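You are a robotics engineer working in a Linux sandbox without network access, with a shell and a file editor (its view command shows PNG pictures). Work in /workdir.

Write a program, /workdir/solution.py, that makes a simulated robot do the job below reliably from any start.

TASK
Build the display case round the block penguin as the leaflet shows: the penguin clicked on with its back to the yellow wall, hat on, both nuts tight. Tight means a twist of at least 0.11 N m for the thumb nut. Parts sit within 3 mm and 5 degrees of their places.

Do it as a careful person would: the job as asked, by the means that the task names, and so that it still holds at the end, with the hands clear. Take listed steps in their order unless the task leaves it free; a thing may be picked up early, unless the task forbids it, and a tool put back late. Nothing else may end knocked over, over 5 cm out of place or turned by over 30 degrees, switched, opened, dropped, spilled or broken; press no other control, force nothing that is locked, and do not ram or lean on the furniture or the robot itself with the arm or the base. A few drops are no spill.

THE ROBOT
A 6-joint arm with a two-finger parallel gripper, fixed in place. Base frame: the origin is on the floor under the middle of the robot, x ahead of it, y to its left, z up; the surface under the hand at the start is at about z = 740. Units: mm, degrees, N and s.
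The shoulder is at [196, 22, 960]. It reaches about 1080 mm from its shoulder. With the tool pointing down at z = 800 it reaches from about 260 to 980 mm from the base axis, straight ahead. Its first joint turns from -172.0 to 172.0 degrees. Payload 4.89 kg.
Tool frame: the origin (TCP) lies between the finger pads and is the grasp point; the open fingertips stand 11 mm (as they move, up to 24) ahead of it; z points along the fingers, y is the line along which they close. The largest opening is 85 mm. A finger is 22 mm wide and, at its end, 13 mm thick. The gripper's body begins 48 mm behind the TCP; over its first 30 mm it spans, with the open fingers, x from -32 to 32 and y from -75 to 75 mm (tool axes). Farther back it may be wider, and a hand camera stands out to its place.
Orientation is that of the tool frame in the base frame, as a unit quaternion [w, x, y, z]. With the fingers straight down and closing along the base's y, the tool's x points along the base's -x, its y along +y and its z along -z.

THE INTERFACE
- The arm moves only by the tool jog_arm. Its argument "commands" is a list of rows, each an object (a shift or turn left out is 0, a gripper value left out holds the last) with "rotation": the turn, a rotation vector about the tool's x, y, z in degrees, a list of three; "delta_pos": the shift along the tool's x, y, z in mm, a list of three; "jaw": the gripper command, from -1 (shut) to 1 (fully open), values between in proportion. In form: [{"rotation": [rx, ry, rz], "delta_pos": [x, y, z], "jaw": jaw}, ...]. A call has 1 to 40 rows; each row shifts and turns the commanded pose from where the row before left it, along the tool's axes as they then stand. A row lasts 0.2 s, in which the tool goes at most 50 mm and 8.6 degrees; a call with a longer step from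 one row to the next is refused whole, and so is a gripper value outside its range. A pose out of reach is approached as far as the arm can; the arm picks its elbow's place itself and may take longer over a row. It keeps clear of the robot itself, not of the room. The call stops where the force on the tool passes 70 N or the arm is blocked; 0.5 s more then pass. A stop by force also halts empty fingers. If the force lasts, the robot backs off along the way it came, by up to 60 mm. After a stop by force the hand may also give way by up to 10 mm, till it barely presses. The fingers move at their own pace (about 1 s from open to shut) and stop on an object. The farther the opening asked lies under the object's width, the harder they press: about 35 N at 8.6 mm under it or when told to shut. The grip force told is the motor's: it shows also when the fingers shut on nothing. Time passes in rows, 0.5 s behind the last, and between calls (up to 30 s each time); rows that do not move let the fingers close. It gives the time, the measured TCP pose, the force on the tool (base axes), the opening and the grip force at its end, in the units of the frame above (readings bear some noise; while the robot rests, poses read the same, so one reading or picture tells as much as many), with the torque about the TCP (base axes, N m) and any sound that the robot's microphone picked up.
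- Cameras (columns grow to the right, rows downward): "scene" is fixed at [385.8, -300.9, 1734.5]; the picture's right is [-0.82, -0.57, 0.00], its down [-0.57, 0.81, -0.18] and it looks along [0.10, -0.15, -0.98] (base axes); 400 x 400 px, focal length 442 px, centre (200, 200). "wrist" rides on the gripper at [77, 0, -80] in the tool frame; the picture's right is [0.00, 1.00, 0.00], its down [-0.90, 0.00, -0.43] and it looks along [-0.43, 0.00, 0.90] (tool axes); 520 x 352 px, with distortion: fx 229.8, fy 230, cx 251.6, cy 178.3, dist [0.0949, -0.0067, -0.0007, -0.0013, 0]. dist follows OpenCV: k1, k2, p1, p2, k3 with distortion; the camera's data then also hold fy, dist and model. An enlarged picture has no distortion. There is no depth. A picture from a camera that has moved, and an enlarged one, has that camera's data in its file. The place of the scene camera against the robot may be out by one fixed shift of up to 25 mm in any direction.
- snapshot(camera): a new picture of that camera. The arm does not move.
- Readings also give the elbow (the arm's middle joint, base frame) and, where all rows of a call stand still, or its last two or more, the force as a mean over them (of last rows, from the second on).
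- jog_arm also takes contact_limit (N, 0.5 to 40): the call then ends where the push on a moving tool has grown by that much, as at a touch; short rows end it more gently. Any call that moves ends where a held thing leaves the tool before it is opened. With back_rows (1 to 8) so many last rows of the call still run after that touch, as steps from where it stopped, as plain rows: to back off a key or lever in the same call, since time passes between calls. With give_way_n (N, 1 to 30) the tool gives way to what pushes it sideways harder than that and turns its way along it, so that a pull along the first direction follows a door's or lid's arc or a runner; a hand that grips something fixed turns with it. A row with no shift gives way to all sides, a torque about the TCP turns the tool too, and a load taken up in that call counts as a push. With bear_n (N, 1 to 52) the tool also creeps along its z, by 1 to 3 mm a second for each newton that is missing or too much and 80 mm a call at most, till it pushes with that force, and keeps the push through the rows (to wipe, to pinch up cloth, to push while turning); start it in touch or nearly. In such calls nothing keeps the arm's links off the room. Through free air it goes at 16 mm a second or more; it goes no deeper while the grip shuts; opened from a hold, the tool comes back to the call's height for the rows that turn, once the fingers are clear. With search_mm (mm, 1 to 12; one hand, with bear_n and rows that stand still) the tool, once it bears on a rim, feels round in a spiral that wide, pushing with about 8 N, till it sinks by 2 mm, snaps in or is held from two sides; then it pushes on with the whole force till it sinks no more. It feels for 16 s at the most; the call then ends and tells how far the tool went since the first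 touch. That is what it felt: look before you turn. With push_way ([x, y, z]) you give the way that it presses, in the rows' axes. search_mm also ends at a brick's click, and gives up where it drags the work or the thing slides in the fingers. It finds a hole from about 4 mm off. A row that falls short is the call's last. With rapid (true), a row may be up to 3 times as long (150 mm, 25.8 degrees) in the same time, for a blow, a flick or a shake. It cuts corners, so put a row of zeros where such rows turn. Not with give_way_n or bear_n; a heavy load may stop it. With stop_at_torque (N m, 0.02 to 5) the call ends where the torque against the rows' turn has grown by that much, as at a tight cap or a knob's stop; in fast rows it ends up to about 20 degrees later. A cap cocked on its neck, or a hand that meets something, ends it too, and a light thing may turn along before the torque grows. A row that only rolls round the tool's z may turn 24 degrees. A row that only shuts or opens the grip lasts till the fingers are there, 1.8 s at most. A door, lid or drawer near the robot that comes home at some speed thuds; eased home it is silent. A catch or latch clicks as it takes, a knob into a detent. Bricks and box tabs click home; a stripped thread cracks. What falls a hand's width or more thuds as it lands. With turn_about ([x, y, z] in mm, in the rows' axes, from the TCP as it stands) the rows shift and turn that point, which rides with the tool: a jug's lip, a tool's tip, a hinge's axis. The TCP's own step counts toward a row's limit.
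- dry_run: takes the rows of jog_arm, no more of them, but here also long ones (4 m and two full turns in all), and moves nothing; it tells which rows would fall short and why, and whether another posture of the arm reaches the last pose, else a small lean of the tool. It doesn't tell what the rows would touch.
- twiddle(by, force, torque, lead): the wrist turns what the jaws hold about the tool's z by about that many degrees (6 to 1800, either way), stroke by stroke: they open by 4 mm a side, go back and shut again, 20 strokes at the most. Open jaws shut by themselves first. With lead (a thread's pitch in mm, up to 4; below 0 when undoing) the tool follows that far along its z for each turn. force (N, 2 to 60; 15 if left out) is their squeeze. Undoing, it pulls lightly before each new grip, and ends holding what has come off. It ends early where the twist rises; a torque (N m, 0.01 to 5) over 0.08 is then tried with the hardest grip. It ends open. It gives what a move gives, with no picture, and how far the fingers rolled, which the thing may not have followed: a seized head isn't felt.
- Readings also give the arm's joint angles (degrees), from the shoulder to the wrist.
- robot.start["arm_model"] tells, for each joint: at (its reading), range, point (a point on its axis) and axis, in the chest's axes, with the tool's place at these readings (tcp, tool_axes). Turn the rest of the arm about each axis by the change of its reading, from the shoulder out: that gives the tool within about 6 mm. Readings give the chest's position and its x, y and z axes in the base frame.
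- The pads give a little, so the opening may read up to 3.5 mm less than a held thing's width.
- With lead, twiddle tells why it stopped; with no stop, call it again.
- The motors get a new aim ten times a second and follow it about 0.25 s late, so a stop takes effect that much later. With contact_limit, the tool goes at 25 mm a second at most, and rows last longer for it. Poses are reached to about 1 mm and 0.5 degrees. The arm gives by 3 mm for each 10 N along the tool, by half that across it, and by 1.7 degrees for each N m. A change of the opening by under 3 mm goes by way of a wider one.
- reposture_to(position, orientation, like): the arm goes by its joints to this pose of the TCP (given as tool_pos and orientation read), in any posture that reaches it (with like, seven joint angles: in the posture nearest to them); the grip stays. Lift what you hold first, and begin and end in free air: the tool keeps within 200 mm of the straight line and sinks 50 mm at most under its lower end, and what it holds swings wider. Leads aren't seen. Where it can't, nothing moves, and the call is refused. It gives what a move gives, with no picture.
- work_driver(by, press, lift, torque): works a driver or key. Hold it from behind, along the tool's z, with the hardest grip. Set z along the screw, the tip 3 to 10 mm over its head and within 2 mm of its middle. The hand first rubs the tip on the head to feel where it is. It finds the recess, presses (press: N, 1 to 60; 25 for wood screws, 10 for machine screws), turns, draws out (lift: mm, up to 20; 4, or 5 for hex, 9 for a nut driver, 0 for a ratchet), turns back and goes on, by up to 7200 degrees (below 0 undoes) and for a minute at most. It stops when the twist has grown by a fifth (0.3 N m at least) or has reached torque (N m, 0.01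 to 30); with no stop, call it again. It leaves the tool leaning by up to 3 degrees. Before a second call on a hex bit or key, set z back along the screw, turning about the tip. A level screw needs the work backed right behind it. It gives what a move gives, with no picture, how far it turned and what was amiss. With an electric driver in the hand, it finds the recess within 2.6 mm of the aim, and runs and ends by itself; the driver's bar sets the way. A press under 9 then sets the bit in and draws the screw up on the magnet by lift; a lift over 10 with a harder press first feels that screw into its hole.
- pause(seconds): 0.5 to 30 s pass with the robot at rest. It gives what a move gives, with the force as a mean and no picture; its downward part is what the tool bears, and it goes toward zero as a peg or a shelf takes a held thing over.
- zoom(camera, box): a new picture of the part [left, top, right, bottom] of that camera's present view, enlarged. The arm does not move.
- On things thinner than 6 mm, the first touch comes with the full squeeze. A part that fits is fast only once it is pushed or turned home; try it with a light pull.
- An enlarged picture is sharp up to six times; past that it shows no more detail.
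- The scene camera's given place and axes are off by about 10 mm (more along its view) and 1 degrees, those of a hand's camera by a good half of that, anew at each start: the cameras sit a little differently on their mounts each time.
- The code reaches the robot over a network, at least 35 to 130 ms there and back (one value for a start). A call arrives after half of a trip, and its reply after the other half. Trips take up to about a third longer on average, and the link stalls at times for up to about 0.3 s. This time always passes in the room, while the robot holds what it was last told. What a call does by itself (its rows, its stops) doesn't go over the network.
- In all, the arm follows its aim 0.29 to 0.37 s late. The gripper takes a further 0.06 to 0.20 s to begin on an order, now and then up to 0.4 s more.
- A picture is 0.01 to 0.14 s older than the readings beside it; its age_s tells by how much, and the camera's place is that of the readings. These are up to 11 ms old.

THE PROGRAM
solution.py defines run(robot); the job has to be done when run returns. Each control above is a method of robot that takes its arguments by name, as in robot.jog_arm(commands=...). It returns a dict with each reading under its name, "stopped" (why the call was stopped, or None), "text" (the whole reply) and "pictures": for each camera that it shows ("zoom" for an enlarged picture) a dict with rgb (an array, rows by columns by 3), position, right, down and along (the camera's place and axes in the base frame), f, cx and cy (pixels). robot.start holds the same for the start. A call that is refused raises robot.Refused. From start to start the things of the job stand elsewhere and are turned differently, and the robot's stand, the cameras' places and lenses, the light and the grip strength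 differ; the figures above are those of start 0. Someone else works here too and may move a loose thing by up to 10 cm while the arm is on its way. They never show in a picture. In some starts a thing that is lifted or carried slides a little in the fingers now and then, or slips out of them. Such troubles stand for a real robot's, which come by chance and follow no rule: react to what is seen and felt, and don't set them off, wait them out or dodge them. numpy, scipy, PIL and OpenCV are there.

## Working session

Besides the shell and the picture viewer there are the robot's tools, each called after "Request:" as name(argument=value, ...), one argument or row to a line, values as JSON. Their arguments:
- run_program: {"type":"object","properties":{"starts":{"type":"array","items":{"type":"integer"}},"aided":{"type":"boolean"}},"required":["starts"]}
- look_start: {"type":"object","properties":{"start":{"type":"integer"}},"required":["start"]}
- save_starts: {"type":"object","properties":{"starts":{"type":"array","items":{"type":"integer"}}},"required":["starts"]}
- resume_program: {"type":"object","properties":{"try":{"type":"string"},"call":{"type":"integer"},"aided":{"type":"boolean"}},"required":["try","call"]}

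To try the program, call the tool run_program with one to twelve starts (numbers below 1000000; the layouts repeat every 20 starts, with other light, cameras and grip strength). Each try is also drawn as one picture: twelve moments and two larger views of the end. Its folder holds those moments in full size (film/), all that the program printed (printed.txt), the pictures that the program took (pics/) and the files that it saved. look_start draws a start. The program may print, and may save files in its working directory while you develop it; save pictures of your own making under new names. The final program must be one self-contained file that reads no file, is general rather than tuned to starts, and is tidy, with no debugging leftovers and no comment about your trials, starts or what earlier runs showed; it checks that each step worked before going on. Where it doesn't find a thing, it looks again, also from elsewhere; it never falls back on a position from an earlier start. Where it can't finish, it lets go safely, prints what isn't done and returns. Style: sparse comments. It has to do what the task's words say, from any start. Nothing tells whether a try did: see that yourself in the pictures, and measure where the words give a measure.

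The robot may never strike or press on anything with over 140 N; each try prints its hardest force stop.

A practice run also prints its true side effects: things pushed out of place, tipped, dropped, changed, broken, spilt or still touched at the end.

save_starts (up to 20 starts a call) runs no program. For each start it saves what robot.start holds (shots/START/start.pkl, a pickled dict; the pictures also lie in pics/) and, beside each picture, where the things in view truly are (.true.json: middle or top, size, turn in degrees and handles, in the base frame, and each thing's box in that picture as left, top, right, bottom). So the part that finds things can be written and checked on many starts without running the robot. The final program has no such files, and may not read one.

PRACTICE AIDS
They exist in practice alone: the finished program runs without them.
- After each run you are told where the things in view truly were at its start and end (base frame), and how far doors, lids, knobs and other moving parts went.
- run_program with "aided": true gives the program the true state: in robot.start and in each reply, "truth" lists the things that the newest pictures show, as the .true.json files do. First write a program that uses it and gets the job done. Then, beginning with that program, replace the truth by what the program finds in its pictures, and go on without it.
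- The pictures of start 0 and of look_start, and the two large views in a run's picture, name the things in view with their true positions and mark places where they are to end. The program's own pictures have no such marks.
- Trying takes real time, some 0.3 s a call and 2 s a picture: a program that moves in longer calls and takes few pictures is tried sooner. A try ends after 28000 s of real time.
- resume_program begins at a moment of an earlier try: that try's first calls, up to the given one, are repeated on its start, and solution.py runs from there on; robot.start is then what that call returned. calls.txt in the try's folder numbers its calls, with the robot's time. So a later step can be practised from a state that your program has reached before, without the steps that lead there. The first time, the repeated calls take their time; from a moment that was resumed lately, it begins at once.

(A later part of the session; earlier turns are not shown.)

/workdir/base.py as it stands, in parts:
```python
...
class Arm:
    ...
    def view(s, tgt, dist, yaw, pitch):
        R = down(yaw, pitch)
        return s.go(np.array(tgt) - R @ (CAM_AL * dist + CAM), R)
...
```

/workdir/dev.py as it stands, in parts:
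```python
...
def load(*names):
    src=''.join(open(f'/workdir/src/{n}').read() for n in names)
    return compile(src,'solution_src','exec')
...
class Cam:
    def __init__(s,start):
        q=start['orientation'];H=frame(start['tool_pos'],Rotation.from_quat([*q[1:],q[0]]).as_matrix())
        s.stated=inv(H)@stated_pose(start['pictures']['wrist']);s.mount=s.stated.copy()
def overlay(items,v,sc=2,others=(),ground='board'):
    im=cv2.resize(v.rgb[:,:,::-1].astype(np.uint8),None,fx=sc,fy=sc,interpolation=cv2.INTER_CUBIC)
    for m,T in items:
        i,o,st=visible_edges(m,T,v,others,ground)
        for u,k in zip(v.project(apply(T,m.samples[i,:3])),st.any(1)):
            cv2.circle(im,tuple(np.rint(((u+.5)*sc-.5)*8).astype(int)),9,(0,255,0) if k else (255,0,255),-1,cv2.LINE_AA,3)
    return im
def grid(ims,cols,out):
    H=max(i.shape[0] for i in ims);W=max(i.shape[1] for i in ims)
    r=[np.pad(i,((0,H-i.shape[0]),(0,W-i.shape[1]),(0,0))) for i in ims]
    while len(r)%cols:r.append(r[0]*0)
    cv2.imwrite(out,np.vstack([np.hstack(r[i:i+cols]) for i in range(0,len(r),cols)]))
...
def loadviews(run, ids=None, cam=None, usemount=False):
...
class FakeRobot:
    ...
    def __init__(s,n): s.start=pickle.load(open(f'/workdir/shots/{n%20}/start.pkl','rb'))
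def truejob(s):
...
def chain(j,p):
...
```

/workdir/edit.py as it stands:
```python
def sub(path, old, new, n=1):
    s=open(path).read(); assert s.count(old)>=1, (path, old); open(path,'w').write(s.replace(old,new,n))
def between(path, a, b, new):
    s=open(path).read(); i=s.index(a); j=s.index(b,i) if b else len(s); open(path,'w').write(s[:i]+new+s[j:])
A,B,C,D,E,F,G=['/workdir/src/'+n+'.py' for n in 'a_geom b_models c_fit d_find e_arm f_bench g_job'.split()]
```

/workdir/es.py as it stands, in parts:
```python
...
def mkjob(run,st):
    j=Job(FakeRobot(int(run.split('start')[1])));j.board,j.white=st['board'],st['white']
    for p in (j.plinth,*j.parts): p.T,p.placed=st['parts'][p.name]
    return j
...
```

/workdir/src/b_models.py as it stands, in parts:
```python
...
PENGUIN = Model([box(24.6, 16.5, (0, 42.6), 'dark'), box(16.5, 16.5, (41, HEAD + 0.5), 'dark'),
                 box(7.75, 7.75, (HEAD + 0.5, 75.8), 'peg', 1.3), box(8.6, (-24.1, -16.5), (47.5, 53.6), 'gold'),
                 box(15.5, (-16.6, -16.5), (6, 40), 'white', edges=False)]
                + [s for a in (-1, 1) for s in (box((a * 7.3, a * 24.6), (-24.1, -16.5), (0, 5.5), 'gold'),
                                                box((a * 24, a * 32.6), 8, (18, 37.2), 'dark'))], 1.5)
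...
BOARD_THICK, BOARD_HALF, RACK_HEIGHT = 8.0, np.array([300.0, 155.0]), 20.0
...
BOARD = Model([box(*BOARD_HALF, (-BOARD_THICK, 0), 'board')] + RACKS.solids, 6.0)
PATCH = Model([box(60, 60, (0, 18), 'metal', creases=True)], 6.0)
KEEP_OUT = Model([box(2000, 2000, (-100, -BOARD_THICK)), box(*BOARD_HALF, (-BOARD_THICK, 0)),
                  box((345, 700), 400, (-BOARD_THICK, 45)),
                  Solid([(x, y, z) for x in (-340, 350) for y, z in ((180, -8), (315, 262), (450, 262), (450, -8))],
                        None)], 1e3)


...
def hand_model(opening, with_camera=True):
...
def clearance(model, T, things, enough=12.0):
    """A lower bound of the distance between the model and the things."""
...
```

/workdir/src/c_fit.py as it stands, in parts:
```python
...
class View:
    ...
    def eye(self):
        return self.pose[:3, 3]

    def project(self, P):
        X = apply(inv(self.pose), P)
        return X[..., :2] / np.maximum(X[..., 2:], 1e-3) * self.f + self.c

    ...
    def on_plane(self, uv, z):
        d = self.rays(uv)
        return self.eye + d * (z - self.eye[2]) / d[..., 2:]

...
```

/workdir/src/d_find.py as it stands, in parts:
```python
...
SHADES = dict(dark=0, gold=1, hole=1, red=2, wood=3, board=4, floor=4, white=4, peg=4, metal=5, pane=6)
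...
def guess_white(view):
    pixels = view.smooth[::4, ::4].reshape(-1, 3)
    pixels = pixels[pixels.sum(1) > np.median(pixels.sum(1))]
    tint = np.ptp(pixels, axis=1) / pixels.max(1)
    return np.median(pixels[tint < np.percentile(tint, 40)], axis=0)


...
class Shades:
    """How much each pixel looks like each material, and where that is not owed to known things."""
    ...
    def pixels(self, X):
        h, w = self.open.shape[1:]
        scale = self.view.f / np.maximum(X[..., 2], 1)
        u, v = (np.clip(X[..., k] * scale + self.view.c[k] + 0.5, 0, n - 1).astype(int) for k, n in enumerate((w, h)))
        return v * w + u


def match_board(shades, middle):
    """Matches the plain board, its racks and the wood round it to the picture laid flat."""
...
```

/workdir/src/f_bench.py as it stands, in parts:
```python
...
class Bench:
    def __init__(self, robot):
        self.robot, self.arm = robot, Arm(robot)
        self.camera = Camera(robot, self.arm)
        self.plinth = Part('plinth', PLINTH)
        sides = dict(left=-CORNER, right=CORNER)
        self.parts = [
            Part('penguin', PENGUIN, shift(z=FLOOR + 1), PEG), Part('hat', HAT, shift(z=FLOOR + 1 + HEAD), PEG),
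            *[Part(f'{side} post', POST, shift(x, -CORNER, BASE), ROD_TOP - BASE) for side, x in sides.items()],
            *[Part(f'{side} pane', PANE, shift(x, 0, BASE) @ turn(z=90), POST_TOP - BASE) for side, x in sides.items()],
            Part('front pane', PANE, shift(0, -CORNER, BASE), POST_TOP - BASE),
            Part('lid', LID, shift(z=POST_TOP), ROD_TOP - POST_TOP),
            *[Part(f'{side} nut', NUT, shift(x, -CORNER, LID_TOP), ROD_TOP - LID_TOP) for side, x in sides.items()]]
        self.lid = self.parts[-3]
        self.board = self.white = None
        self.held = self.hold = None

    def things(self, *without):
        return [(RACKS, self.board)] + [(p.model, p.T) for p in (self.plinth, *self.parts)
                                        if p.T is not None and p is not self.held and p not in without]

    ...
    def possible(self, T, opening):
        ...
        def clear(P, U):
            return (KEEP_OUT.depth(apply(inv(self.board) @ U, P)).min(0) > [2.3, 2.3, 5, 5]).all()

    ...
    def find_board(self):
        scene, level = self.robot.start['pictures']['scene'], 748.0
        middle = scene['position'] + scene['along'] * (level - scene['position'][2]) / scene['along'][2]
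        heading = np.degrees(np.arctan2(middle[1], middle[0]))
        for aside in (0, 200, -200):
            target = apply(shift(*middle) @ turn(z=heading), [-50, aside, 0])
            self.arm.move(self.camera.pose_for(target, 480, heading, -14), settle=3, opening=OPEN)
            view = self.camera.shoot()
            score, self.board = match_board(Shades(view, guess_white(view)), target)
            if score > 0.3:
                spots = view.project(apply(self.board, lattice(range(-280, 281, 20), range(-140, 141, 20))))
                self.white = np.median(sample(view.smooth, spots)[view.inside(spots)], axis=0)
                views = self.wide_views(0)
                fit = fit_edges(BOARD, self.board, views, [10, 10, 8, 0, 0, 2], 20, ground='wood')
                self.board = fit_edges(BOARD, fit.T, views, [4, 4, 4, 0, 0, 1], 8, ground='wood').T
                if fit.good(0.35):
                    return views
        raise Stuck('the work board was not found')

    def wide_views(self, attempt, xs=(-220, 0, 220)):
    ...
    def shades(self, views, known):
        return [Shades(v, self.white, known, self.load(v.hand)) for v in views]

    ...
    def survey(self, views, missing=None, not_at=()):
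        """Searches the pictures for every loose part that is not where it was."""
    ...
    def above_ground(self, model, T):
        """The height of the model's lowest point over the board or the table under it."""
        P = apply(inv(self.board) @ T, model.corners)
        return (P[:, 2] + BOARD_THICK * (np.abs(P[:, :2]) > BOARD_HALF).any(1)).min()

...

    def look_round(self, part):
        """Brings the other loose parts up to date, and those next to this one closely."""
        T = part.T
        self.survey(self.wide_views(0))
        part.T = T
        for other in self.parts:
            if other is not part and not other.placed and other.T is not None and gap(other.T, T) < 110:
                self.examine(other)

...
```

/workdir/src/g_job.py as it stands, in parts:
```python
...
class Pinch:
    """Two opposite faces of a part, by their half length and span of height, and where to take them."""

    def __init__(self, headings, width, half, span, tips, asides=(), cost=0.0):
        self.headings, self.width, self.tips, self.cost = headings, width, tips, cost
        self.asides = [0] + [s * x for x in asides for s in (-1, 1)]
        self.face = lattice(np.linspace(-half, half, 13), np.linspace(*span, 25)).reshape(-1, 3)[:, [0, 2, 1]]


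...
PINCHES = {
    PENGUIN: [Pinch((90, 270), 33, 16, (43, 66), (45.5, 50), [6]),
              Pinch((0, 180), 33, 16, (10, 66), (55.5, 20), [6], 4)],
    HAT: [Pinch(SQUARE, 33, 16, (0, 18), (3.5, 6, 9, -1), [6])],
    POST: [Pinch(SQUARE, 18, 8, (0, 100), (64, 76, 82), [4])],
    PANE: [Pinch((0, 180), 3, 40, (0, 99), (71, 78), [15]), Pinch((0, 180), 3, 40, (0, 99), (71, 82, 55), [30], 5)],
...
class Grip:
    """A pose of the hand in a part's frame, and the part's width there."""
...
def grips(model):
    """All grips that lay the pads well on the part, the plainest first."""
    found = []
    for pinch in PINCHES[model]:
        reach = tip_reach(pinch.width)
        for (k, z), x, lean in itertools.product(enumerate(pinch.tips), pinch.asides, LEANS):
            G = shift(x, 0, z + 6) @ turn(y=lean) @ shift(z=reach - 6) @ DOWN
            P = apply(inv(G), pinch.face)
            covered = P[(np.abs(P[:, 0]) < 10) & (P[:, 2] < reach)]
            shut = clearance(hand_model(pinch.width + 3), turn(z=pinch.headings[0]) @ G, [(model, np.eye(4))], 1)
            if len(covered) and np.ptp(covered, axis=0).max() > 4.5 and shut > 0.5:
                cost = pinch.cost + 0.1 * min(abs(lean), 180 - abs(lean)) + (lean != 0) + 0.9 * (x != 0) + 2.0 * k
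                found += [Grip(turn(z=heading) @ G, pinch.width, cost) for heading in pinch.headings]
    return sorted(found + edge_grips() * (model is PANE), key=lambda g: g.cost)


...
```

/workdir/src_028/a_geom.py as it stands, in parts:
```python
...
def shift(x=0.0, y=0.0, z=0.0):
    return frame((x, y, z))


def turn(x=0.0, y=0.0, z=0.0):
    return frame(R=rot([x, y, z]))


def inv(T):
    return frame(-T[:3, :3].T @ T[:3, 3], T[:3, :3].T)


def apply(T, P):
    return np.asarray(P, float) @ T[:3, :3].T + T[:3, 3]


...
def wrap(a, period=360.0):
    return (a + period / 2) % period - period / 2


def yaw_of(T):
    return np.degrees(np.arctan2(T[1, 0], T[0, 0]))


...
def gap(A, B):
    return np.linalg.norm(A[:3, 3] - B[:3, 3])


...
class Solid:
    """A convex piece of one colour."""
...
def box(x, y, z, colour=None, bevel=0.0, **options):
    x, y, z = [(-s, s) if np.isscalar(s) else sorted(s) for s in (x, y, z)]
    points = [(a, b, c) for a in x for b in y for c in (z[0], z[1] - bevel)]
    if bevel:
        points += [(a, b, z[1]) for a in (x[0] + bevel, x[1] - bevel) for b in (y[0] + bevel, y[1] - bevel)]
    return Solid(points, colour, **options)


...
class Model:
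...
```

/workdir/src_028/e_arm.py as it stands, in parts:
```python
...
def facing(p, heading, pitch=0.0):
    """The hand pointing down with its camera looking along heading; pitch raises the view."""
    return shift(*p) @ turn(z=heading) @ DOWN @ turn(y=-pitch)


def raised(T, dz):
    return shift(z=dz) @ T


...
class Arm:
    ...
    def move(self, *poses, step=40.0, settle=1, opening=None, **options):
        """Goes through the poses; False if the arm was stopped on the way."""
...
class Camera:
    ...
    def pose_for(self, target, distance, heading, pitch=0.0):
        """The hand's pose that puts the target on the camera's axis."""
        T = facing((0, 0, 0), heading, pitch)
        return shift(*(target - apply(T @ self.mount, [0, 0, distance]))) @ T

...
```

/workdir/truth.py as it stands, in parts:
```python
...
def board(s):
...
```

View /workdir/v/a.png

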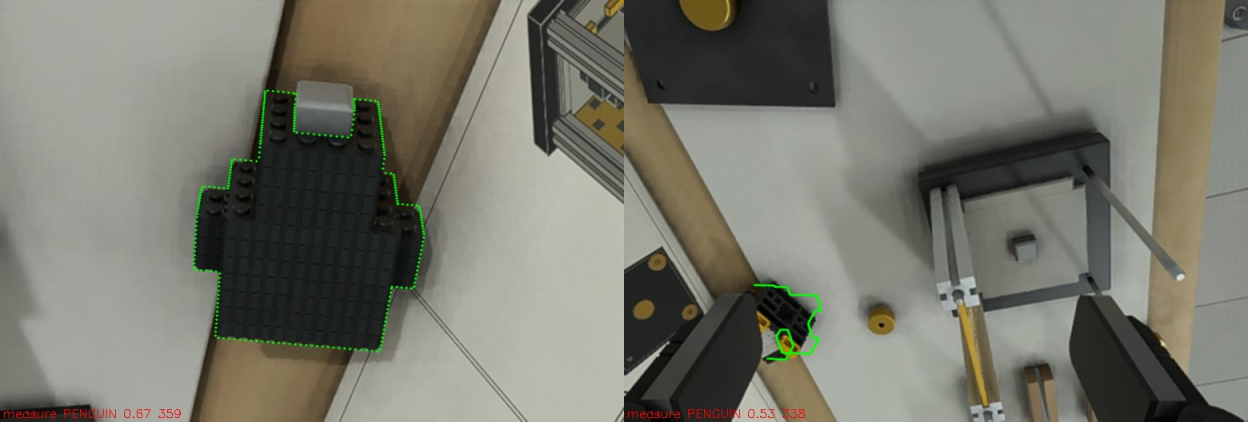

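```bash
cd /workdir && export OMP_NUM_THREADS=1 && cat es.py | head -30; cat dev.py | sed -n 1,70p; python3 - <<'E'
import json,glob,numpy as np
for f in sorted(glob.glob('shots/*/pics/*scene*.true.json'),key=lambda s:int(s.split('/')[1]))[:20]:
    t=json.load(open(f)); t=t if isinstance(t,list) else t.get('things',t)
    b=[x for x in t if 'board' in x['name']]; l=[x for x in t if 'leaflet' in x['name']]
    if not(b and l): continue
    b,l=b[0],l[0]; a=np.radians(b['yaw']); d=np.array(l['centre'][:2])-b['centre'][:2]
    print(f.split('/')[1],round(d[0]*np.cos(a)+d[1]*np.sin(a)),round(-d[0]*np.sin(a)+d[1]*np.cos(a)),l['yaw']-b['yaw'],l['size'])
E
```

```text
# offline survey check
from dev import *
import os,re,time
TN={v:k for k,v in NAMES.items()}
def mkjob(run,st):
    j=Job(FakeRobot(int(run.split('start')[1])));j.board,j.white=st['board'],st['white']
    for p in (j.plinth,*j.parts): p.T,p.placed=st['parts'][p.name]
    return j
def err(p,views,T=None):
    T=p.T if T is None else T
    if T is None: return 999,0,0
    name=[k for k in TN if globals()[k] is p.model][0];c=apply(T,p.model.centre)
    ts=[t for v in views for t in v.truth or [] if t['name']==TN[name]]
    if not ts: return -1,0,0
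    t=min(ts,key=lambda t:np.linalg.norm(t['centre']-c))
    return np.linalg.norm(t['centre']-c-[0,0,1.5]),wrap(yaw_of(T)-t['yaw'],SYMMETRY[p.model]),t['tilt']
if __name__=='__main__':
  for run in [os.path.basename(r) for a in sys.argv[1:] for r in sorted(glob.glob('runs/'+a+'*'))]:
    fs=sorted(glob.glob(f'runs/{run}/s0[1-9]*.pkl'));st=pickle.load(open(fs[0],'rb'));t=time.time()
    j=mkjob(run,st);vs=loadviews(run,[2,3,4]);j.plinth.T=None;j.reset_parts();j.survey(vs,j.plinth);e0=err(j.plinth,vs)
    vs[0].camera.error=st['error'];j.plinth.T=st['parts']['plinth'][0];j.reset_parts();j.survey(vs)
    print(run,'plinth %.0f/%.0f'%e0[:2],*['%s %.0f/%.0f'%(p.name,*err(p,vs)[:2]) for p in j.parts if p.model not in(POST,PANE)],'%.0fs'%(time.time()-t),flush=True)
import pickle,glob,sys
def load(*names):
    src=''.join(open(f'/workdir/src/{n}').read() for n in names)
    return compile(src,'solution_src','exec')
exec(load('a_geom.py','b_models.py','c_fit.py','d_find.py','e_arm.py','f_bench.py','g_job.py'))
np.set_printoptions(precision=2,suppress=True,linewidth=170)
class Cam:
    def __init__(s,start):
        q=start['orientation'];H=frame(start['tool_pos'],Rotation.from_quat([*q[1:],q[0]]).as_matrix())
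        s.stated=inv(H)@stated_pose(start['pictures']['wrist']);s.mount=s.stated.copy()
def overlay(items,v,sc=2,others=(),ground='board'):
    im=cv2.resize(v.rgb[:,:,::-1].astype(np.uint8),None,fx=sc,fy=sc,interpolation=cv2.INTER_CUBIC)
    for m,T in items:
        i,o,st=visible_edges(m,T,v,others,ground)
        for u,k in zip(v.project(apply(T,m.samples[i,:3])),st.any(1)):
            cv2.circle(im,tuple(np.rint(((u+.5)*sc-.5)*8).astype(int)),9,(0,255,0) if k else (255,0,255),-1,cv2.LINE_AA,3)
    return im
def grid(ims,cols,out):
    H=max(i.shape[0] for i in ims);W=max(i.shape[1] for i in ims)
    r=[np.pad(i,((0,H-i.shape[0]),(0,W-i.shape[1]),(0,0))) for i in ims]
    while len(r)%cols:r.append(r[0]*0)
    cv2.imwrite(out,np.vstack([np.hstack(r[i:i+cols]) for i in range(0,len(r),cols)]))
def dimfit(build,D,keys,T,views,sig,cal=False,spans=(3,2,1.2,1,1),ground='board',width=None):
    cam=views[0].camera
    for span in spans:
        m=build(D);Js=[];S=[];px=[]
        from scipy.spatial import cKDTree
        def key(S): 
            t=S[:,3:6]; return np.c_[S[:,:3],S[:,12]*10,np.abs(t)]
        ms=[]
        for k in keys:
            m2=build({**D,k:D[k]+1e-3});d=(m2.samples[cKDTree(key(m2.samples)).query(key(m.samples))[1],:3]-m.samples[:,:3])/1e-3
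            d[np.abs(d).max(1)>5]=0;ms.append(d)
        for v in views:
            p=Profiles(m,T,v,span,np.eye(4),(),ground)
            cols=[]
            cols=[(p.J[:,:3]*d[p.index]).sum(1) for d in ms]
            Js.append(np.column_stack([p.J]+cols));S.append(p.strength);px.append(p.pixel)
        J=np.vstack(Js);S=np.vstack(S);px=np.concatenate(px)
        w0=1/np.r_[np.maximum(sig,1e-3),np.array([6,6,6,1,1,1])*(1 if cal else 1e-4),[3]*len(keys)]**2
        dl=np.zeros(J.shape[1])
        for wd in np.geomspace(span/2,max(span/6,0.15),8):
            wd=np.hypot(wd,.4*px)
            wh,h=nearest_peaks(S,p.offsets,J@dl,1.5*wd);mi=(wh-J@dl)/wd
            w=h/(h+12)/(1+mi**2)**2/(0.3**2+px**2)
            H=J.T@(J*w[:,None])+np.diag(w0);dl=np.linalg.solve(H,J.T@(w*wh))
        T=T@frame(dl[:3],rot(dl[3:6]));cam.error=cam.error@frame(dl[6:9],rot(dl[9:12]))
        D={**D,**{k:D[k]+x for k,x in zip(keys,dl[12:])}}
        r=(wh-J@dl)[h>4]
    sd=np.sqrt(np.diag(np.linalg.inv(H)));E=cam.error
    print('n',len(J),'med',np.median(np.abs(r)).round(3),'T',T[:3,3],yaw_of(T).round(2),tilt_of(T).round(2),'cam',E[:3,3],rotvec(E),'sd',sd[:12])
    print({k:(round(float(D[k]),2),round(float(s),2)) for k,s in zip(keys,sd[12:])})
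    return D,T
def loadviews(run, ids=None, cam=None, usemount=False):
    fs=sorted(glob.glob(f'/workdir/runs/{run}/v[0-9]*.pkl')) if ids is None else [f'/workdir/runs/{run}/v{i:03d}.pkl' for i in ids]
    out=[]
    for f in fs:
        d=pickle.load(open(f,'rb'))
        if 'S' not in d: d.update(S=d['hand']@d['stated'],on_hand=d['stated'],error=inv(d['stated'])@d['mount'])
        if cam is None: cam=Cam.__new__(Cam)
        cam.on_hand=d['on_hand'];cam.error=d['error'] if usemount else np.eye(4)
        if 'jpg' in d: d['rgb']=cv2.imdecode(d['jpg'],1)
        S=d['S'];v=View(dict(rgb=d['rgb'],f=d['f'],cx=d['c'][0]+.5,cy=d['c'][1]+.5,position=S[:3,3],right=S[:3,0],down=S[:3,1],along=S[:3,2]),cam,d['opening'])
        v.truth,v.at=d['truth'],d['at'];v.id=int(f[-7:-4]);out.append(v)
    return out
import truth as TR
NAMES={'case plinth':'PLINTH','case lid':'LID','block penguin':'PENGUIN','red bobble hat':'HAT','thumb nut':'NUT','corner post':'POST','acrylic pane':'PANE'}
def trueposes(s):
    out=[]
    for t in TR.things(s):
11 -6 322 11.0 [420.0, 193.0, 265.0]
15 -4 334 10.0 [420.0, 193.0, 265.0]
16 110 291 2.0 [420.0, 193.0, 265.0]
19 -96 302 3.0 [420.0, 193.0, 265.0]
```

```bash
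cd /workdir && export OMP_NUM_THREADS=1 && sed -n 70,110p dev.py; cat truth.py | head -30; cat e27.py | head -40; python3 - <<'E'
import pickle,glob,numpy as np
seen=set()
for r in sorted(glob.glob('runs/03[0-2]_*')+glob.glob('runs/02[4-8]_*')):
    s=int(r.split('start')[1])%20
    if s in seen: continue
    b=l=None
    for f in sorted(glob.glob(r+'/v[0-9]*.pkl'))[:6]:
        for t in pickle.load(open(f,'rb'))['truth'] or []:
            if 'board' in t['name']: b=t
            if 'leaflet' in t['name']: l=t
    if b and l:
        seen.add(s);a=np.radians(b['yaw']); d=np.array(l['centre'][:2])-b['centre'][:2]
        print(s,round(d[0]*np.cos(a)+d[1]*np.sin(a)),round(-d[0]*np.sin(a)+d[1]*np.cos(a)),l['yaw']-b['yaw'],end=' | ')
E
```

```text
    for t in TR.things(s):
        if t['name'] in NAMES:
            n=NAMES[t['name']];T=shift(*t['centre'][:2],t['foot_top_z'][0])@turn(z=t['yaw'])
            if n=='PENGUIN':T=T@shift(y=4)
            out.append((n,T,t['tilt']))
    b,y=TR.board(s)
    return out,shift(*b,748)@turn(z=y)
class FakeRobot:
    def jog_arm(s,**k): return {**s.start,'grip_force':35}
    def __init__(s,n): s.start=pickle.load(open(f'/workdir/shots/{n%20}/start.pkl','rb'))
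def truejob(s):
    j=Job(FakeRobot(s));tp,j.board=trueposes(s);j.reset_parts();used=[]
    for t in TR.things(s):
        if t['name'] not in NAMES or NAMES[t['name']] in('POST','PANE'): continue
        m=globals()[NAMES[t['name']]];p=[p for p in (j.plinth,*j.parts) if p.model is m and p.T is None][0]
        R=turn(z=t['yaw'])
        if t['tilt']>3:
            c=apply(inv(j.board),t['centre']);e=np.abs(c[:2])-BOARD_HALF;k=e.argmax();o=j.board[:3,k]*np.sign(c[k])
            R=turn(*np.cross([0,0,1],o)*t['tilt'])@R
        T=shift(*t['centre'])@R@shift(*-m.centre);p.T=raised(T,t['foot_top_z'][0]-apply(T,m.corners)[:,2].min())
    return j

def chain(j,p):
    o=''
    for _ in range(5):
        c=j.plan(p)
        if c is None: return o+' NO GRIP'
        g=c.grip;p.T=c.T;put=j.best_goal(p,inv(g.pose),g.width,j.seats(p),True)
        o+=' [w%d r%.0f %.0f'%(g.width,j.room(p,p.T@g.pose,p.T,g.width,(18,12,7),8).merit,lean_of(p.T@g.pose))
        if put: return o+'>%.0f SEAT]'%lean_of(put.T@g.pose)
        put=j.best_goal(p,inv(g.pose),g.width,j.spare or j.parking(p));p.T=put.T;o+='>%.0f up %.1f]'%(lean_of(p.T@g.pose),p.T[2,2])
    return o+' LOOP'
import json,numpy as np
def things(s):
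    d={}
    out=[]
    for c in ('scene','wrist'):
        for t in json.load(open(f'/workdir/shots/{s%20}/pics/000_{c}.true.json'))['things']:
            if not any(o['name']==t['name'] and o['centre']==t['centre'] for o in out): out.append(t)
    return out
def board(s):
    T=things(s)
    posts=sorted([t['centre'][:2] for t in T if t['name']=='corner post'],key=lambda p:-p[0])
    panes=sorted([t['centre'][:2] for t in T if t['name']=='acrylic pane'],key=lambda p:p[0])
    A=np.array([(190,-100),(260,-100),(-200,-108.5),(-200,-53.5),(-200,1.5)],float);B=np.array(posts+panes)
    a,b=A-A.mean(0),B-B.mean(0)
    yaw=np.arctan2((a[:,0]*b[:,1]-a[:,1]*b[:,0]).sum(),(a*b).sum())
    R=np.array([[np.cos(yaw),-np.sin(yaw)],[np.sin(yaw),np.cos(yaw)]])
    return B.mean(0)-R@A.mean(0),np.degrees(yaw)
from es import *
st=pickle.load(open('runs/028_start5/s023.pkl','rb'));j=mkjob('028_start5',st);vs=loadviews('028_start5',[24,25],usemount=True)
p=j.parts[0];p.fallen=True
shades=j.shades(vs,j.things(p))
spots=j.spots_round(apply(p.T,p.model.centre),29,3.5,True)
found=search(p.model,j.ways(p),spots,shades,5,8)
f=j.best_of(p,found[:3],vs);print(f.share,j.above_ground(p.model,f.T),j.convincing(p,f),apply(inv(j.board)@f.T,p.model.corners[:16]).round(1))
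p.T=f.T;j.arm.aim=vs[-1].hand
print(chain(j,p))
10 -82 317 0.0 | 11 -6 322 11.0 | 12 64 308 -7.0 | 0 -35 315 -1.0 | 13 -80 302 -2.0 | 14 -38 318 6.0 | 3 -9 289 -3.0 | 4 48 284 -3.0 | 5 -16 289 2.0 | 19 -96 302 3.0 | 1 -21 315 1.0 | 2 113 334 5.0 | 6 39 308 3.0 | 7 24 313 8.0 | 8 106 312 1.0 | 9 22 300 0.0 | 15 -4 334 10.0 | 16 110 291 2.0 | 17 23 303 -4.0 | 
```

```bash
cd /workdir && export OMP_NUM_THREADS=1 && python3 - <<'E'
from edit import *
sub(F,'''        return (P[:, 2] + BOARD_THICK * (np.abs(P[:, :2]) > BOARD_HALF).any(1)).min()''','''        return (P[:, 2] + BOARD_THICK * (np.abs(P[:, :2]) > BOARD_HALF - 3).any(1)).min()''')
sub(G,'''    def __init__(self, headings, width, half, span, tips, asides=(), cost=0.0):
        self.headings, self.width, self.tips, self.cost = headings, width, tips, cost
''','''    def __init__(self, headings, width, half, span, tips, asides=(), cost=0.0, base=np.eye(4)):
        self.headings, self.width, self.tips, self.cost, self.base = headings, width, tips, cost, base
''')
sub(G,'''            shut = clearance(hand_model(pinch.width + 3), turn(z=pinch.headings[0]) @ G, [(model, np.eye(4))], 1)
''','''            poses = [pinch.base @ turn(z=heading) @ G for heading in pinch.headings]
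            shut = clearance(hand_model(pinch.width + 3), poses[0], [(model, np.eye(4))], 1)
''')
sub(G,'''[Grip(turn(z=heading) @ G, pinch.width, cost) for heading in pinch.headings]''','''[Grip(pose, pinch.width, cost) for pose in poses]''')
E
cat > e34.py <<'E'
from dev import *
import time
mode=sys.argv[1]
if 'p' in mode:
    PINCHES[PENGUIN]+= [Pinch((0,180),76,6,(-6,6),(-8,),[],12,shift(z=38)@turn(x=s*90)) for s in (-1,1)]
if 'w' in mode:
    PINCHES[PENGUIN]+= [Pinch((90,270),65,8,(18,37),(18,),[],12)]
if 'l' in mode:
    KEEP_OUT=Model(KEEP_OUT.solids[:3]+[Solid(KEEP_OUT.solids[3].points+[0,29,0],None)],1e3)
rng=np.random.default_rng(1);ok=n=0;t=time.time();out=''
for s in range(0,20):
    j=truejob(s);p=j.parts[0];j.arm.aim=facing(apply(j.board,[0,0,220]),0)
    while True:
        R=turn(z=rng.uniform(0,360))@[turn(x=90),turn(x=-90),turn(x=-90),turn(y=90)][rng.integers(4)]
        T=shift(rng.uniform(-200,200),rng.uniform(130,185),0)@R@shift(*-PENGUIN.centre)
        T=j.board@T;T=raised(T,-j.above_ground(PENGUIN,T));P=apply(inv(j.board)@T,PENGUIN.corners)
        if (P[:,1]-211-(P[:,2]+8)/2).max()<0 and clearance(PENGUIN,T,j.things(p),3)>1: break
    p.T=T;p.fallen=True;c=chain(j,p);n+=1;ok+='SEAT' in c;out+='+' if 'SEAT' in c else 'L' if 'LOOP' in c else 'n' if c==' NO GRIP' else 'x'
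print(mode,ok,n,out,round(time.time()-t))
E
(python3 e34.py - & python3 e34.py l; wait; python3 e34.py p & python3 e34.py pl; wait)
```

```text
l 11 20 n+nn+nnn++++n++++n+n 206
- 11 20 n+nn+nnn++++n++++n+n 207
pl 12 20 n+Ln++nn++++n++++n+n 250
p 12 20 n+Ln++nn++++n++++n+n 251
```

```bash
cd /workdir && export OMP_NUM_THREADS=1 && sed -i 's/^    KEEP_OUT=Model/    import dev;dev.KEEP_OUT=Model/' e34.py && (python3 e34.py l & python3 e34.py plw; wait)
```

```text
l 17 20 n++n++L+++++++++++++ 235
plw 19 20 ++++++L+++++++++++++ 274
```

```bash
cd /workdir && export OMP_NUM_THREADS=1 && python3 - <<'E'
from edit import *
sub(B,'''KEEP_OUT = Model([box(2000, 2000, (-100, -BOARD_THICK)), box(*BOARD_HALF, (-BOARD_THICK, 0)),
                  box((345, 700), 400, (-BOARD_THICK, 45)),
                  Solid([(x, y, z) for x in (-340, 350) for y, z in ((180, -8), (315, 262), (450, 262), (450, -8))],
                        None)], 1e3)
''','''

def surroundings(foot=0.0, slope=0.0):
    """The table, the board, the strip beside it and the leaning leaflet, whose foot is at y = foot + slope * x."""
    leaflet = [(x, max(180, foot + slope * x) + y, z) for x in range(-340, 351, 30)
               for y, z in ((0, -BOARD_THICK), (135, 262), (270, 262), (270, -BOARD_THICK))]
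    return Model([box(2000, 2000, (-100, -BOARD_THICK)), box(*BOARD_HALF, (-BOARD_THICK, 0)),
                  box((345, 700), 400, (-BOARD_THICK, 45)), Solid(leaflet, None)], 1e3)
''')
sub(F,'KEEP_OUT.depth','self.keep_out.depth')
sub(F,'''        self.board = self.white = None
''','''        self.board, self.white, self.keep_out = None, None, surroundings()
''')
sub(F,'''    def look_round(self, part):
        """Brings the other loose parts up to date, and those next to this one closely."""
        T = part.T
        self.survey(self.wide_views(0))
        part.T = T
''','''    def find_leaflet(self, views):
        """Finds the leaflet's foot as the line where the table's wood ends."""
        foot, slope, x = np.meshgrid(np.arange(185, 260, 1.5), np.arange(-0.25, 0.25, 0.01), np.linspace(-95, 95, 20))
        score = 0
        for s, side in itertools.product(self.shades(views, []), (-1, 1)):
            P = np.stack([x, foot + slope * x + 2.5 * side, 0 * x - BOARD_THICK], -1)
            wood = s.maps[SHADES['wood']].ravel()[s.pixels(apply(inv(s.view.pose) @ self.board, P))]
            score -= side * wood.mean(2, keepdims=True)
        best = np.unravel_index(score.argmax(), score.shape)
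        self.best=score.max(),foot[best], slope[best]
        if score.max() > 0.8:
            self.keep_out = surroundings(foot[best] - 3, slope[best])

    def look_round(self, part):
        """Brings the leaflet and the other loose parts up to date, and those next to this one closely."""
        T, views = part.T, self.wide_views(0)
        self.find_leaflet(views)
        self.survey(views)
        part.T = T
''')
E
cat > e35.py <<'E'
from es import *
for r in sorted(glob.glob('runs/03[0-2]_*')+glob.glob('runs/028_*')):
    run=os.path.basename(r)
    fs=sorted(glob.glob(f'runs/{run}/s0[1-9]*.pkl'));st=pickle.load(open(fs[0],'rb'))
    j=mkjob(run,st);vs=loadviews(run,[2,3,4]);vs[0].camera.error=st['error'];j.find_leaflet(vs)
    l=[t for v in vs for t in v.truth if 'leaflet' in t['name']][0]
    L=inv(j.board)@shift(*l['centre'][:2],740)@turn(z=l['yaw']);a,b=apply(L,[[-210,-96.5,0],[210,-96.5,0]])
    print(run,'%.2f'%j.best[0],'err ends',np.round([j.best[1]+j.best[2]*p[0]-p[1] for p in (a,b)],1),np.round([a[1],b[1]]))
E
python3 e35.py
```

```text
028_start3 1.51 err ends [0.7 2.8] [202. 183.]
028_start4 1.35 err ends [4.3 2.9] [198. 178.]
028_start5 1.20 err ends [6.5 1.6] [182. 200.]
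030_start39 1.24 err ends [5.3 2.2] [193. 217.]
030_start40 1.30 err ends [5.7 3.4] [220. 214.]
030_start41 1.25 err ends [ 6.5 -0.5] [214. 222.]
030_start42 1.18 err ends [4.4 6.9] [219. 255.]
030_start43 1.30 err ends [2.2 4.7] [202. 183.]
030_start44 1.36 err ends [1.  8.2] [198. 178.]
031_start10 1.40 err ends [3.5 3.7] [221. 220.]
031_start11 1.32 err ends [5.  1.2] [187. 269.]
031_start6 1.40 err ends [4.4 4.8] [199. 224.]
031_start7 1.16 err ends [ 14.9 -38.6] [189. 247.]
031_start8 1.40 err ends [4.5 0.2] [214. 218.]
031_start9 1.30 err ends [3.7 1.4] [204. 206.]Traceback (most recent call last):
  File "/workdir/e35.py", line 6, in <module>
    l=[t for v in vs for t in v.truth if 'leaflet' in t['name']][0]
      ~~~~~~~~~~~~~~~~~~~~~~~~~~~~~~~~~~~~~~~~~~~~~~~~~~~~~~~~~~^^^
IndexError: list index out of range
```

```bash
cd /workdir && export OMP_NUM_THREADS=1 && sed -i 's/np.linspace(-95, 95, 20))/np.arange(-300, 301, 10))/; s/wood.mean(2, keepdims=True)/wood.sum(2, keepdims=True)/' src/f_bench.py && sed -i "s/^    l=\[t for v in vs for t in v.truth if 'leaflet' in t\['name'\]\]\[0\]/    l=([t for v in vs for t in v.truth if 'leaflet' in t['name']]+[0])[0]\n    if not l: print(run,j.best);continue/" e35.py && python3 e35.py
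```

```text
028_start3 75.62 err ends [2.2 4.3] [202. 183.]
028_start4 62.00 err ends [4.3 2.9] [198. 178.]
028_start5 72.00 err ends [4.3 3.6] [182. 200.]
030_start39 61.52 err ends [2.3 3.4] [193. 217.]
030_start40 70.00 err ends [5.7 3.4] [220. 214.]
030_start41 81.00 err ends [4.2 1.4] [214. 222.]
030_start42 50.00 err ends [2.9 5.4] [219. 255.]
030_start43 62.94 err ends [2.2 4.7] [202. 183.]
030_start44 67.84 err ends [2.6 5.7] [198. 178.]
031_start10 61.72 err ends [3.5 3.7] [221. 220.]
031_start11 50.30 err ends [3.1 3.3] [187. 269.]
031_start6 60.62 err ends [4.4 4.8] [199. 224.]
031_start7 52.55 err ends [ 21.5 -44.5] [189. 247.]
031_start8 57.65 err ends [3.5 3.4] [214. 218.]
031_start9 69.35 err ends [3.7 1.4] [204. 206.]
032_start12 (np.float32(0.0), np.float64(185.0), np.float64(-0.25))
032_start13 63.00 err ends [-5.4 -1.5] [210. 197.]
032_start14 63.16 err ends [3.7 5.4] [200. 244.]
032_start15 71.94 err ends [6.7 2.7] [203. 273.]
032_start16 52.00 err ends [ 4.3 -0.3] [187. 204.]
032_start17 67.23 err ends [4.7 4.3] [221. 192.]
```

```bash
cd /workdir && export OMP_NUM_THREADS=1 && cat > e36.py <<'E'
from es import *
ims=[]
for run in ('031_start7','032_start12'):
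    fs=sorted(glob.glob(f'runs/{run}/s0[1-9]*.pkl'));st=pickle.load(open(fs[0],'rb'))
    j=mkjob(run,st);vs=loadviews(run,[2,3,4]);vs[0].camera.error=st['error'];j.find_leaflet(vs)
    for v in vs:
        im=v.rgb[:,:,::-1].astype(np.uint8).copy()
        for x in range(-300,301,10): cv2.circle(im,tuple(np.rint(v.project(apply(j.board,[x,j.best[1]+j.best[2]*x,-8]))).astype(int)),1,(0,0,255),-1)
        ims.append(im)
grid(ims,3,'v/a.png')
E
python3 e36.py
```

```text
(no output)
```

View /workdir/v/a.png

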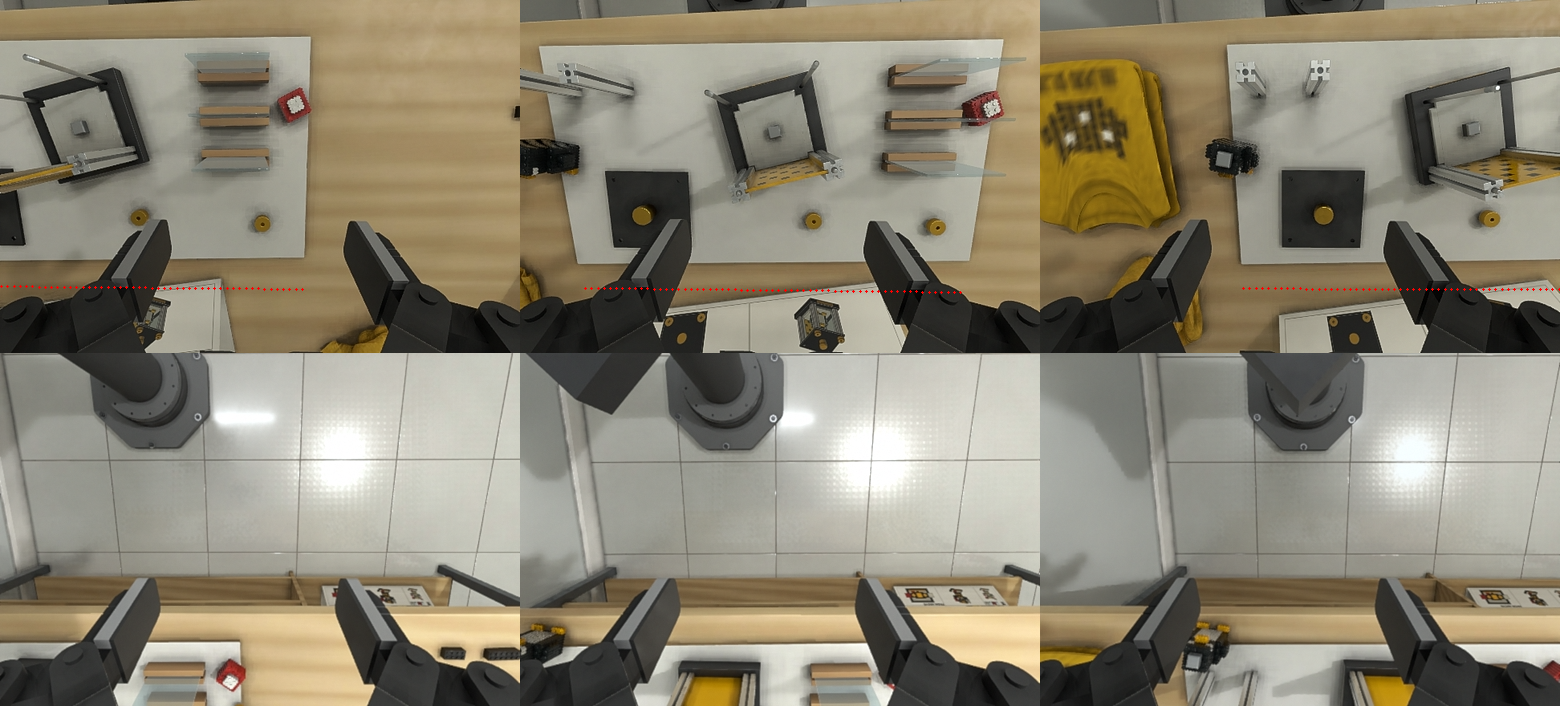

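```bash
cd /workdir && export OMP_NUM_THREADS=1 && head -14 runs/032_start12/log.txt | cut -c1-200; cat > e37.py <<'E'
from es import *
ims=[]
for r in sorted(glob.glob('runs/03[0-2]_*')+glob.glob('runs/028_*')+glob.glob('runs/027_*')+glob.glob('runs/026_*')):
    run=os.path.basename(r)
    fs=sorted(glob.glob(f'runs/{run}/s0[1-9]*.pkl'))
    if not fs: continue
    st=pickle.load(open(fs[0],'rb'))
    v=loadviews(run,[1])[0];target=v.on_plane(v.c,748)
    sc,T=match_board(Shades(v,guess_white(v)),target)
    print(run[:3]+run[9:],'%.2f'%sc,round(gap(T,st['board'])),round(wrap(yaw_of(T)-yaw_of(st['board']))),guess_white(v).round(),end=' | ')
    if run=='032_start12':
        s=Shades(v,guess_white(v));ims=[overlay([(BOARD,T)],v,1),cv2.cvtColor((s.maps[4]*255).astype(np.uint8),8),cv2.cvtColor((s.maps[3]*255).astype(np.uint8),8)]
grid(ims,3,'v/a.png')
E
python3 e37.py
```

```text
[  2 6s]     jog_arm {} -> None [365.2, -365.2, 1124.1] F [0.2, 0.55, 0.45] M [0.01, 0.03, 0.02] w 85.2 0.1 
[ 12 17s] f001 fit BOARD v [2, 3, 4] 0.03 n21 d [-0.  -9.4 -3.3 -0.   0.  -0.1] at [ 399.4 -150.   744.7] yaw -135.1 tilt 0.0 
[ 12 17s] f002 fit BOARD v [2, 3, 4] 0.03 n21 d [-0. -0. -0. -0.  0. -0.] at [ 399.4 -150.   744.7] yaw -135.1 tilt 0.0 
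[ 23 32s] f003 fit BOARD v [6, 7, 8] 0.77 n551 d [-0.8 -0.  -5.2  0.   0.   0.6] at [ 597.2 -481.   742.8] yaw -134.4 tilt 0.0 
[ 23 32s] f004 fit BOARD v [6, 7, 8] 0.76 n543 d [-0.1  0.  -0.   0.   0.   0. ] at [ 597.2 -481.   742.7] yaw -134.4 tilt 0.0 
[ 23 32s] > survey plinth
[ 23 32s]       search LID 0.94 0.94 0.72 0.72 0.67 0.41 0.36 0.30
[ 23 32s]       search PLINTH 0.81 0.73 0.62 0.58 0.58 0.56 0.56 0.56
[ 23 32s]       search HAT 0.67 0.67 0.65 0.58 0.37 0.35 0.34 0.27
[ 23 32s]       search PENGUIN 0.86 0.84 0.82 0.81 0.81 0.80 0.79 0.70
[ 23 32s]       search NUT 0.96 0.94 0.94 0.90 0.90 0.90 0.89 0.88
[ 23 32s]       search NUT 0.90 0.90 0.89 0.88 0.84 0.83 0.83 0.25
[ 23 32s]     plinth [ 557. -424.  742.] 45 0 ERR [-0.1 -1.5 -5.3] low -6.0 yaw 2 tilt 0
[ 23 32s]     penguin [ 292. -536.  735.] -58 0 ERR [-5.1 -2.5 -9. ] low -4.9 yaw 85 tilt 13
02630 0.68 16 0 [176. 172. 159.] | 0270 0.65 7 0 [173. 173. 175.] | 02730 0.68 17 0 [176. 173. 159.] | 02733 0.38 11 -2 [156. 147. 138.] | 02734 0.64 13 0 [191. 183. 174.] | 0283 0.69 6 0 [159. 157. 144.] | 0284 0.52 15 0 [178. 174. 160.] | 0285 0.60 9 1 [169. 165. 153.] | 03039 0.59 10 1 [140. 140. 132.] | 03040 0.67 12 0 [227. 210. 195.] | 03041 0.52 4 1 [206. 194. 180.] | 03042 0.48 3 0 [192. 190. 182.] | 03043 0.55 2 0 [169. 164. 151.] | 03044 0.60 6 0 [207. 204. 195.] | 03110 0.69 2 0 [171. 168. 163.] | 03111 0.50 14 1 [183. 172. 159.] | 0316 0.59 14 -1 [187. 162. 146.] | 0317 0.60 5 -1 [166. 166. 154.] | 0318 0.58 2 0 [212. 209. 197.] | 0319 0.66 3 -1 [181. 175. 162.] | 03212 0.37 434 0 [184. 184. 177.] | 03213 0.59 10 -2 [148. 152. 146.] | 03214 0.65 20 0 [167. 164. 161.] | 03215 0.63 8 1 [186. 183. 177.] | 03216 0.59 11 -1 [172. 172. 168.] | 03217 0.61 6 1 [164. 167. 160.] | 
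```

View /workdir/v/a.png

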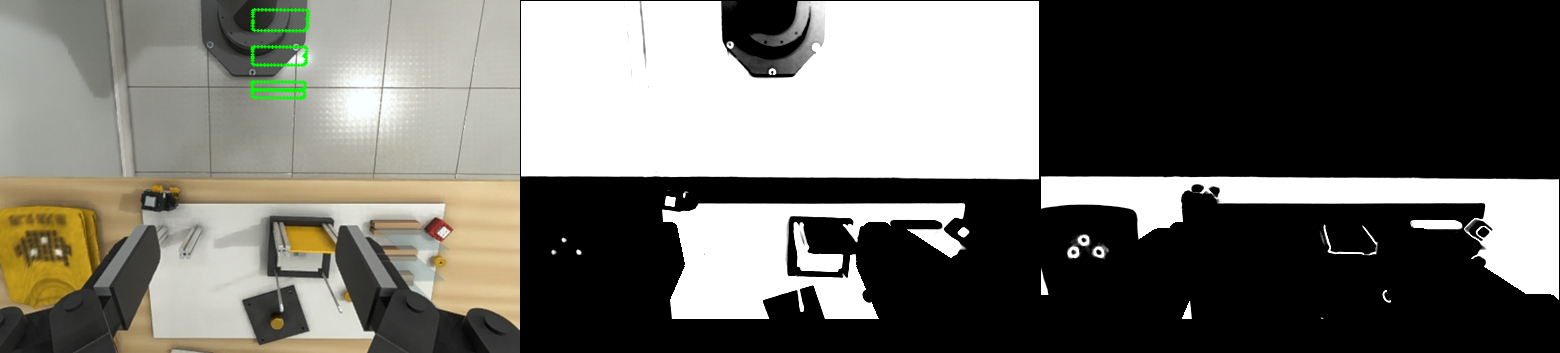

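```bash
cd /workdir && export OMP_NUM_THREADS=1 && cat > e38.py <<'E'
from es import *
for d in sorted(glob.glob('shots/*'),key=lambda s:int(s.split('/')[1])):
    s=int(d.split('/')[1]);st=pickle.load(open(d+'/start.pkl','rb'));scene=st['pictures']['scene']
    m=scene['position'] + scene['along'] * (748 - scene['position'][2]) / scene['along'][2]
    h=np.degrees(np.arctan2(m[1],m[0]));b,y=TR.board(s)
    print(s,apply(inv(shift(*m)@turn(z=h)),[*b,748])[:2].round(),round(wrap(y-h+90)),round(np.hypot(*b)),end=' | ')
print()
for r in sorted(glob.glob('runs/03[0-2]_*')):
    run=os.path.basename(r);st=pickle.load(open(sorted(glob.glob(f'runs/{run}/s0[1-9]*.pkl'))[0],'rb'));v=loadviews(run,[1])[0]
    print(run[9:],v.project(st['board'][:3,3]).round(),end=' ')
E
python3 e38.py
```

```text
0 [ 3. 17.] -3 664 | 1 [57. 58.] -5 712 | 2 [-17.  52.] -2 691 | 3 [-88.  30.] -6 717 | 4 [85. 23.] -1 666 | 5 [-83. -36.] -19 562 | 6 [36. 46.] -2 756 | 7 [ 26. -53.] -15 563 | 8 [38. 12.] -5 656 | 9 [ -5. 122.] 9 703 | 10 [25. 80.] 8 755 | 11 [ 66. 115.] -8 684 | 12 [153.  80.] 0 765 | 13 [12. 95.] -3 767 | 14 [25. 55.] 2 606 | 15 [-36.  99.] -2 548 | 16 [ 84. 164.] 2 615 | 17 [ 58. -84.] -18 626 | 18 [-18.  66.] 3 597 | 19 [-144.   67.] 8 598 | 
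39 [275. 206.] 40 [285. 225.] 41 [273. 216.] 42 [278. 241.] 43 [273. 224.] 44 [297. 235.] 10 [292. 215.] 11 [308. 234.] 6 [275. 219.] 7 [225. 216.] 8 [257. 221.] 9 [316. 200.] 12 [290. 274.] 13 [300. 210.] 14 [278. 215.] 15 [302. 185.] 16 [331. 243.] 17 [208. 230.] 
```

```bash
cd /workdir && export OMP_NUM_THREADS=1 && python3 - <<'E'
from edit import *
between(F,'    def find_leaflet(','    def look_round(','''    def find_leaflet(self, views):
        """Finds the leaflet's foot as the line where the table's wood gives way to paper."""
        foot, slope, x = np.meshgrid(np.arange(185, 260, 1.5), np.arange(-0.25, 0.25, 0.01), np.arange(-300, 301, 10))
        P, score = np.stack([x, foot + slope * x, 0 * x - BOARD_THICK], -1), 0
        for s in self.shades(views, []):
            before, beyond = (s.pixels(apply(inv(s.view.pose) @ self.board @ shift(y=y), P)) for y in (-3, 3))
            edge = s.maps[SHADES['wood']].ravel()[before] * s.maps[SHADES['white']].ravel()[beyond]
            score += edge.sum(2, keepdims=True)
        best = np.unravel_index(score.argmax(), score.shape)
        self.best=score.max(),foot[best], slope[best]
        if score.max() > 20:
            self.keep_out = surroundings(foot[best] - 4, slope[best])

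''')
sub(F,'''[-50, aside, 0])
            self.arm.move(self.camera.pose_for(target, 480, heading, -14)''','''[40, 40 + aside, 0])
            self.arm.move(self.camera.pose_for(target, 500, heading, -4)''')
E
python3 e35.py | cut -c1-70
```

```text
028_start3 73.37 err ends [0.7 2.8] [202. 183.]
028_start4 61.00 err ends [4.3 2.9] [198. 178.]
028_start5 70.00 err ends [4.3 3.6] [182. 200.]
030_start39 57.41 err ends [2.3 3.4] [193. 217.]
030_start40 69.00 err ends [5.7 3.4] [220. 214.]
030_start41 7.41 err ends [2.  3.3] [214. 222.]
030_start42 50.00 err ends [2.9 5.4] [219. 255.]
030_start43 62.00 err ends [2.2 4.7] [202. 183.]
030_start44 66.00 err ends [2.6 5.7] [198. 178.]
031_start10 60.00 err ends [2.1 6.5] [221. 220.]
031_start11 44.80 err ends [3.1 3.3] [187. 269.]
031_start6 62.00 err ends [4.4 4.8] [199. 224.]
031_start7 19.18 err ends [  5.8 -14.4] [189. 247.]
031_start8 56.65 err ends [3.5 3.4] [214. 218.]
031_start9 68.53 err ends [1.8 3.7] [204. 206.]
032_start12 (np.float32(0.0), np.float64(185.0), np.float64(-0.25))
032_start13 0.29 err ends [ 49.  -43.7] [210. 197.]
032_start14 62.70 err ends [3.7 5.4] [200. 244.]
032_start15 68.00 err ends [5.2 1.2] [203. 273.]
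032_start16 52.00 err ends [ 4.3 -0.3] [187. 204.]
032_start17 60.76 err ends [4.7 4.3] [221. 192.]
```

```bash
cd /workdir && export OMP_NUM_THREADS=1 && python3 - <<'E'
from edit import *
sub(F,'''            edge = s.maps[SHADES['wood']].ravel()[before] * s.maps[SHADES['white']].ravel()[beyond]
            score += edge.sum(2, keepdims=True)
''','''            wood, shown = s.maps[SHADES['wood']].ravel(), s.open[SHADES['wood']].ravel()
            score += ((wood[before] - wood[beyond]) * shown[before] * shown[beyond]).sum(2, keepdims=True)
''')
E
python3 e35.py | cut -c1-70
```

```text
028_start3 73.37 err ends [0.7 2.8] [202. 183.]
028_start4 61.00 err ends [4.3 2.9] [198. 178.]
028_start5 70.00 err ends [4.3 3.6] [182. 200.]
030_start39 57.41 err ends [2.3 3.4] [193. 217.]
030_start40 69.00 err ends [5.7 3.4] [220. 214.]
030_start41 7.41 err ends [2.  3.3] [214. 222.]
030_start42 50.00 err ends [2.9 5.4] [219. 255.]
030_start43 62.00 err ends [2.2 4.7] [202. 183.]
030_start44 66.00 err ends [2.6 5.7] [198. 178.]
031_start10 60.00 err ends [2.1 6.5] [221. 220.]
031_start11 44.80 err ends [3.1 3.3] [187. 269.]
031_start6 62.00 err ends [4.4 4.8] [199. 224.]
031_start7 19.18 err ends [  5.8 -14.4] [189. 247.]
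031_start8 56.65 err ends [3.5 3.4] [214. 218.]
031_start9 68.53 err ends [1.8 3.7] [204. 206.]
032_start12 (np.float32(0.0), np.float64(185.0), np.float64(-0.25))
032_start13 0.00 err ends [103.   10.3] [210. 197.]
032_start14 62.70 err ends [3.7 5.4] [200. 244.]
032_start15 68.00 err ends [5.2 1.2] [203. 273.]
032_start16 52.00 err ends [ 4.3 -0.3] [187. 204.]
032_start17 60.76 err ends [4.7 4.3] [221. 192.]
```

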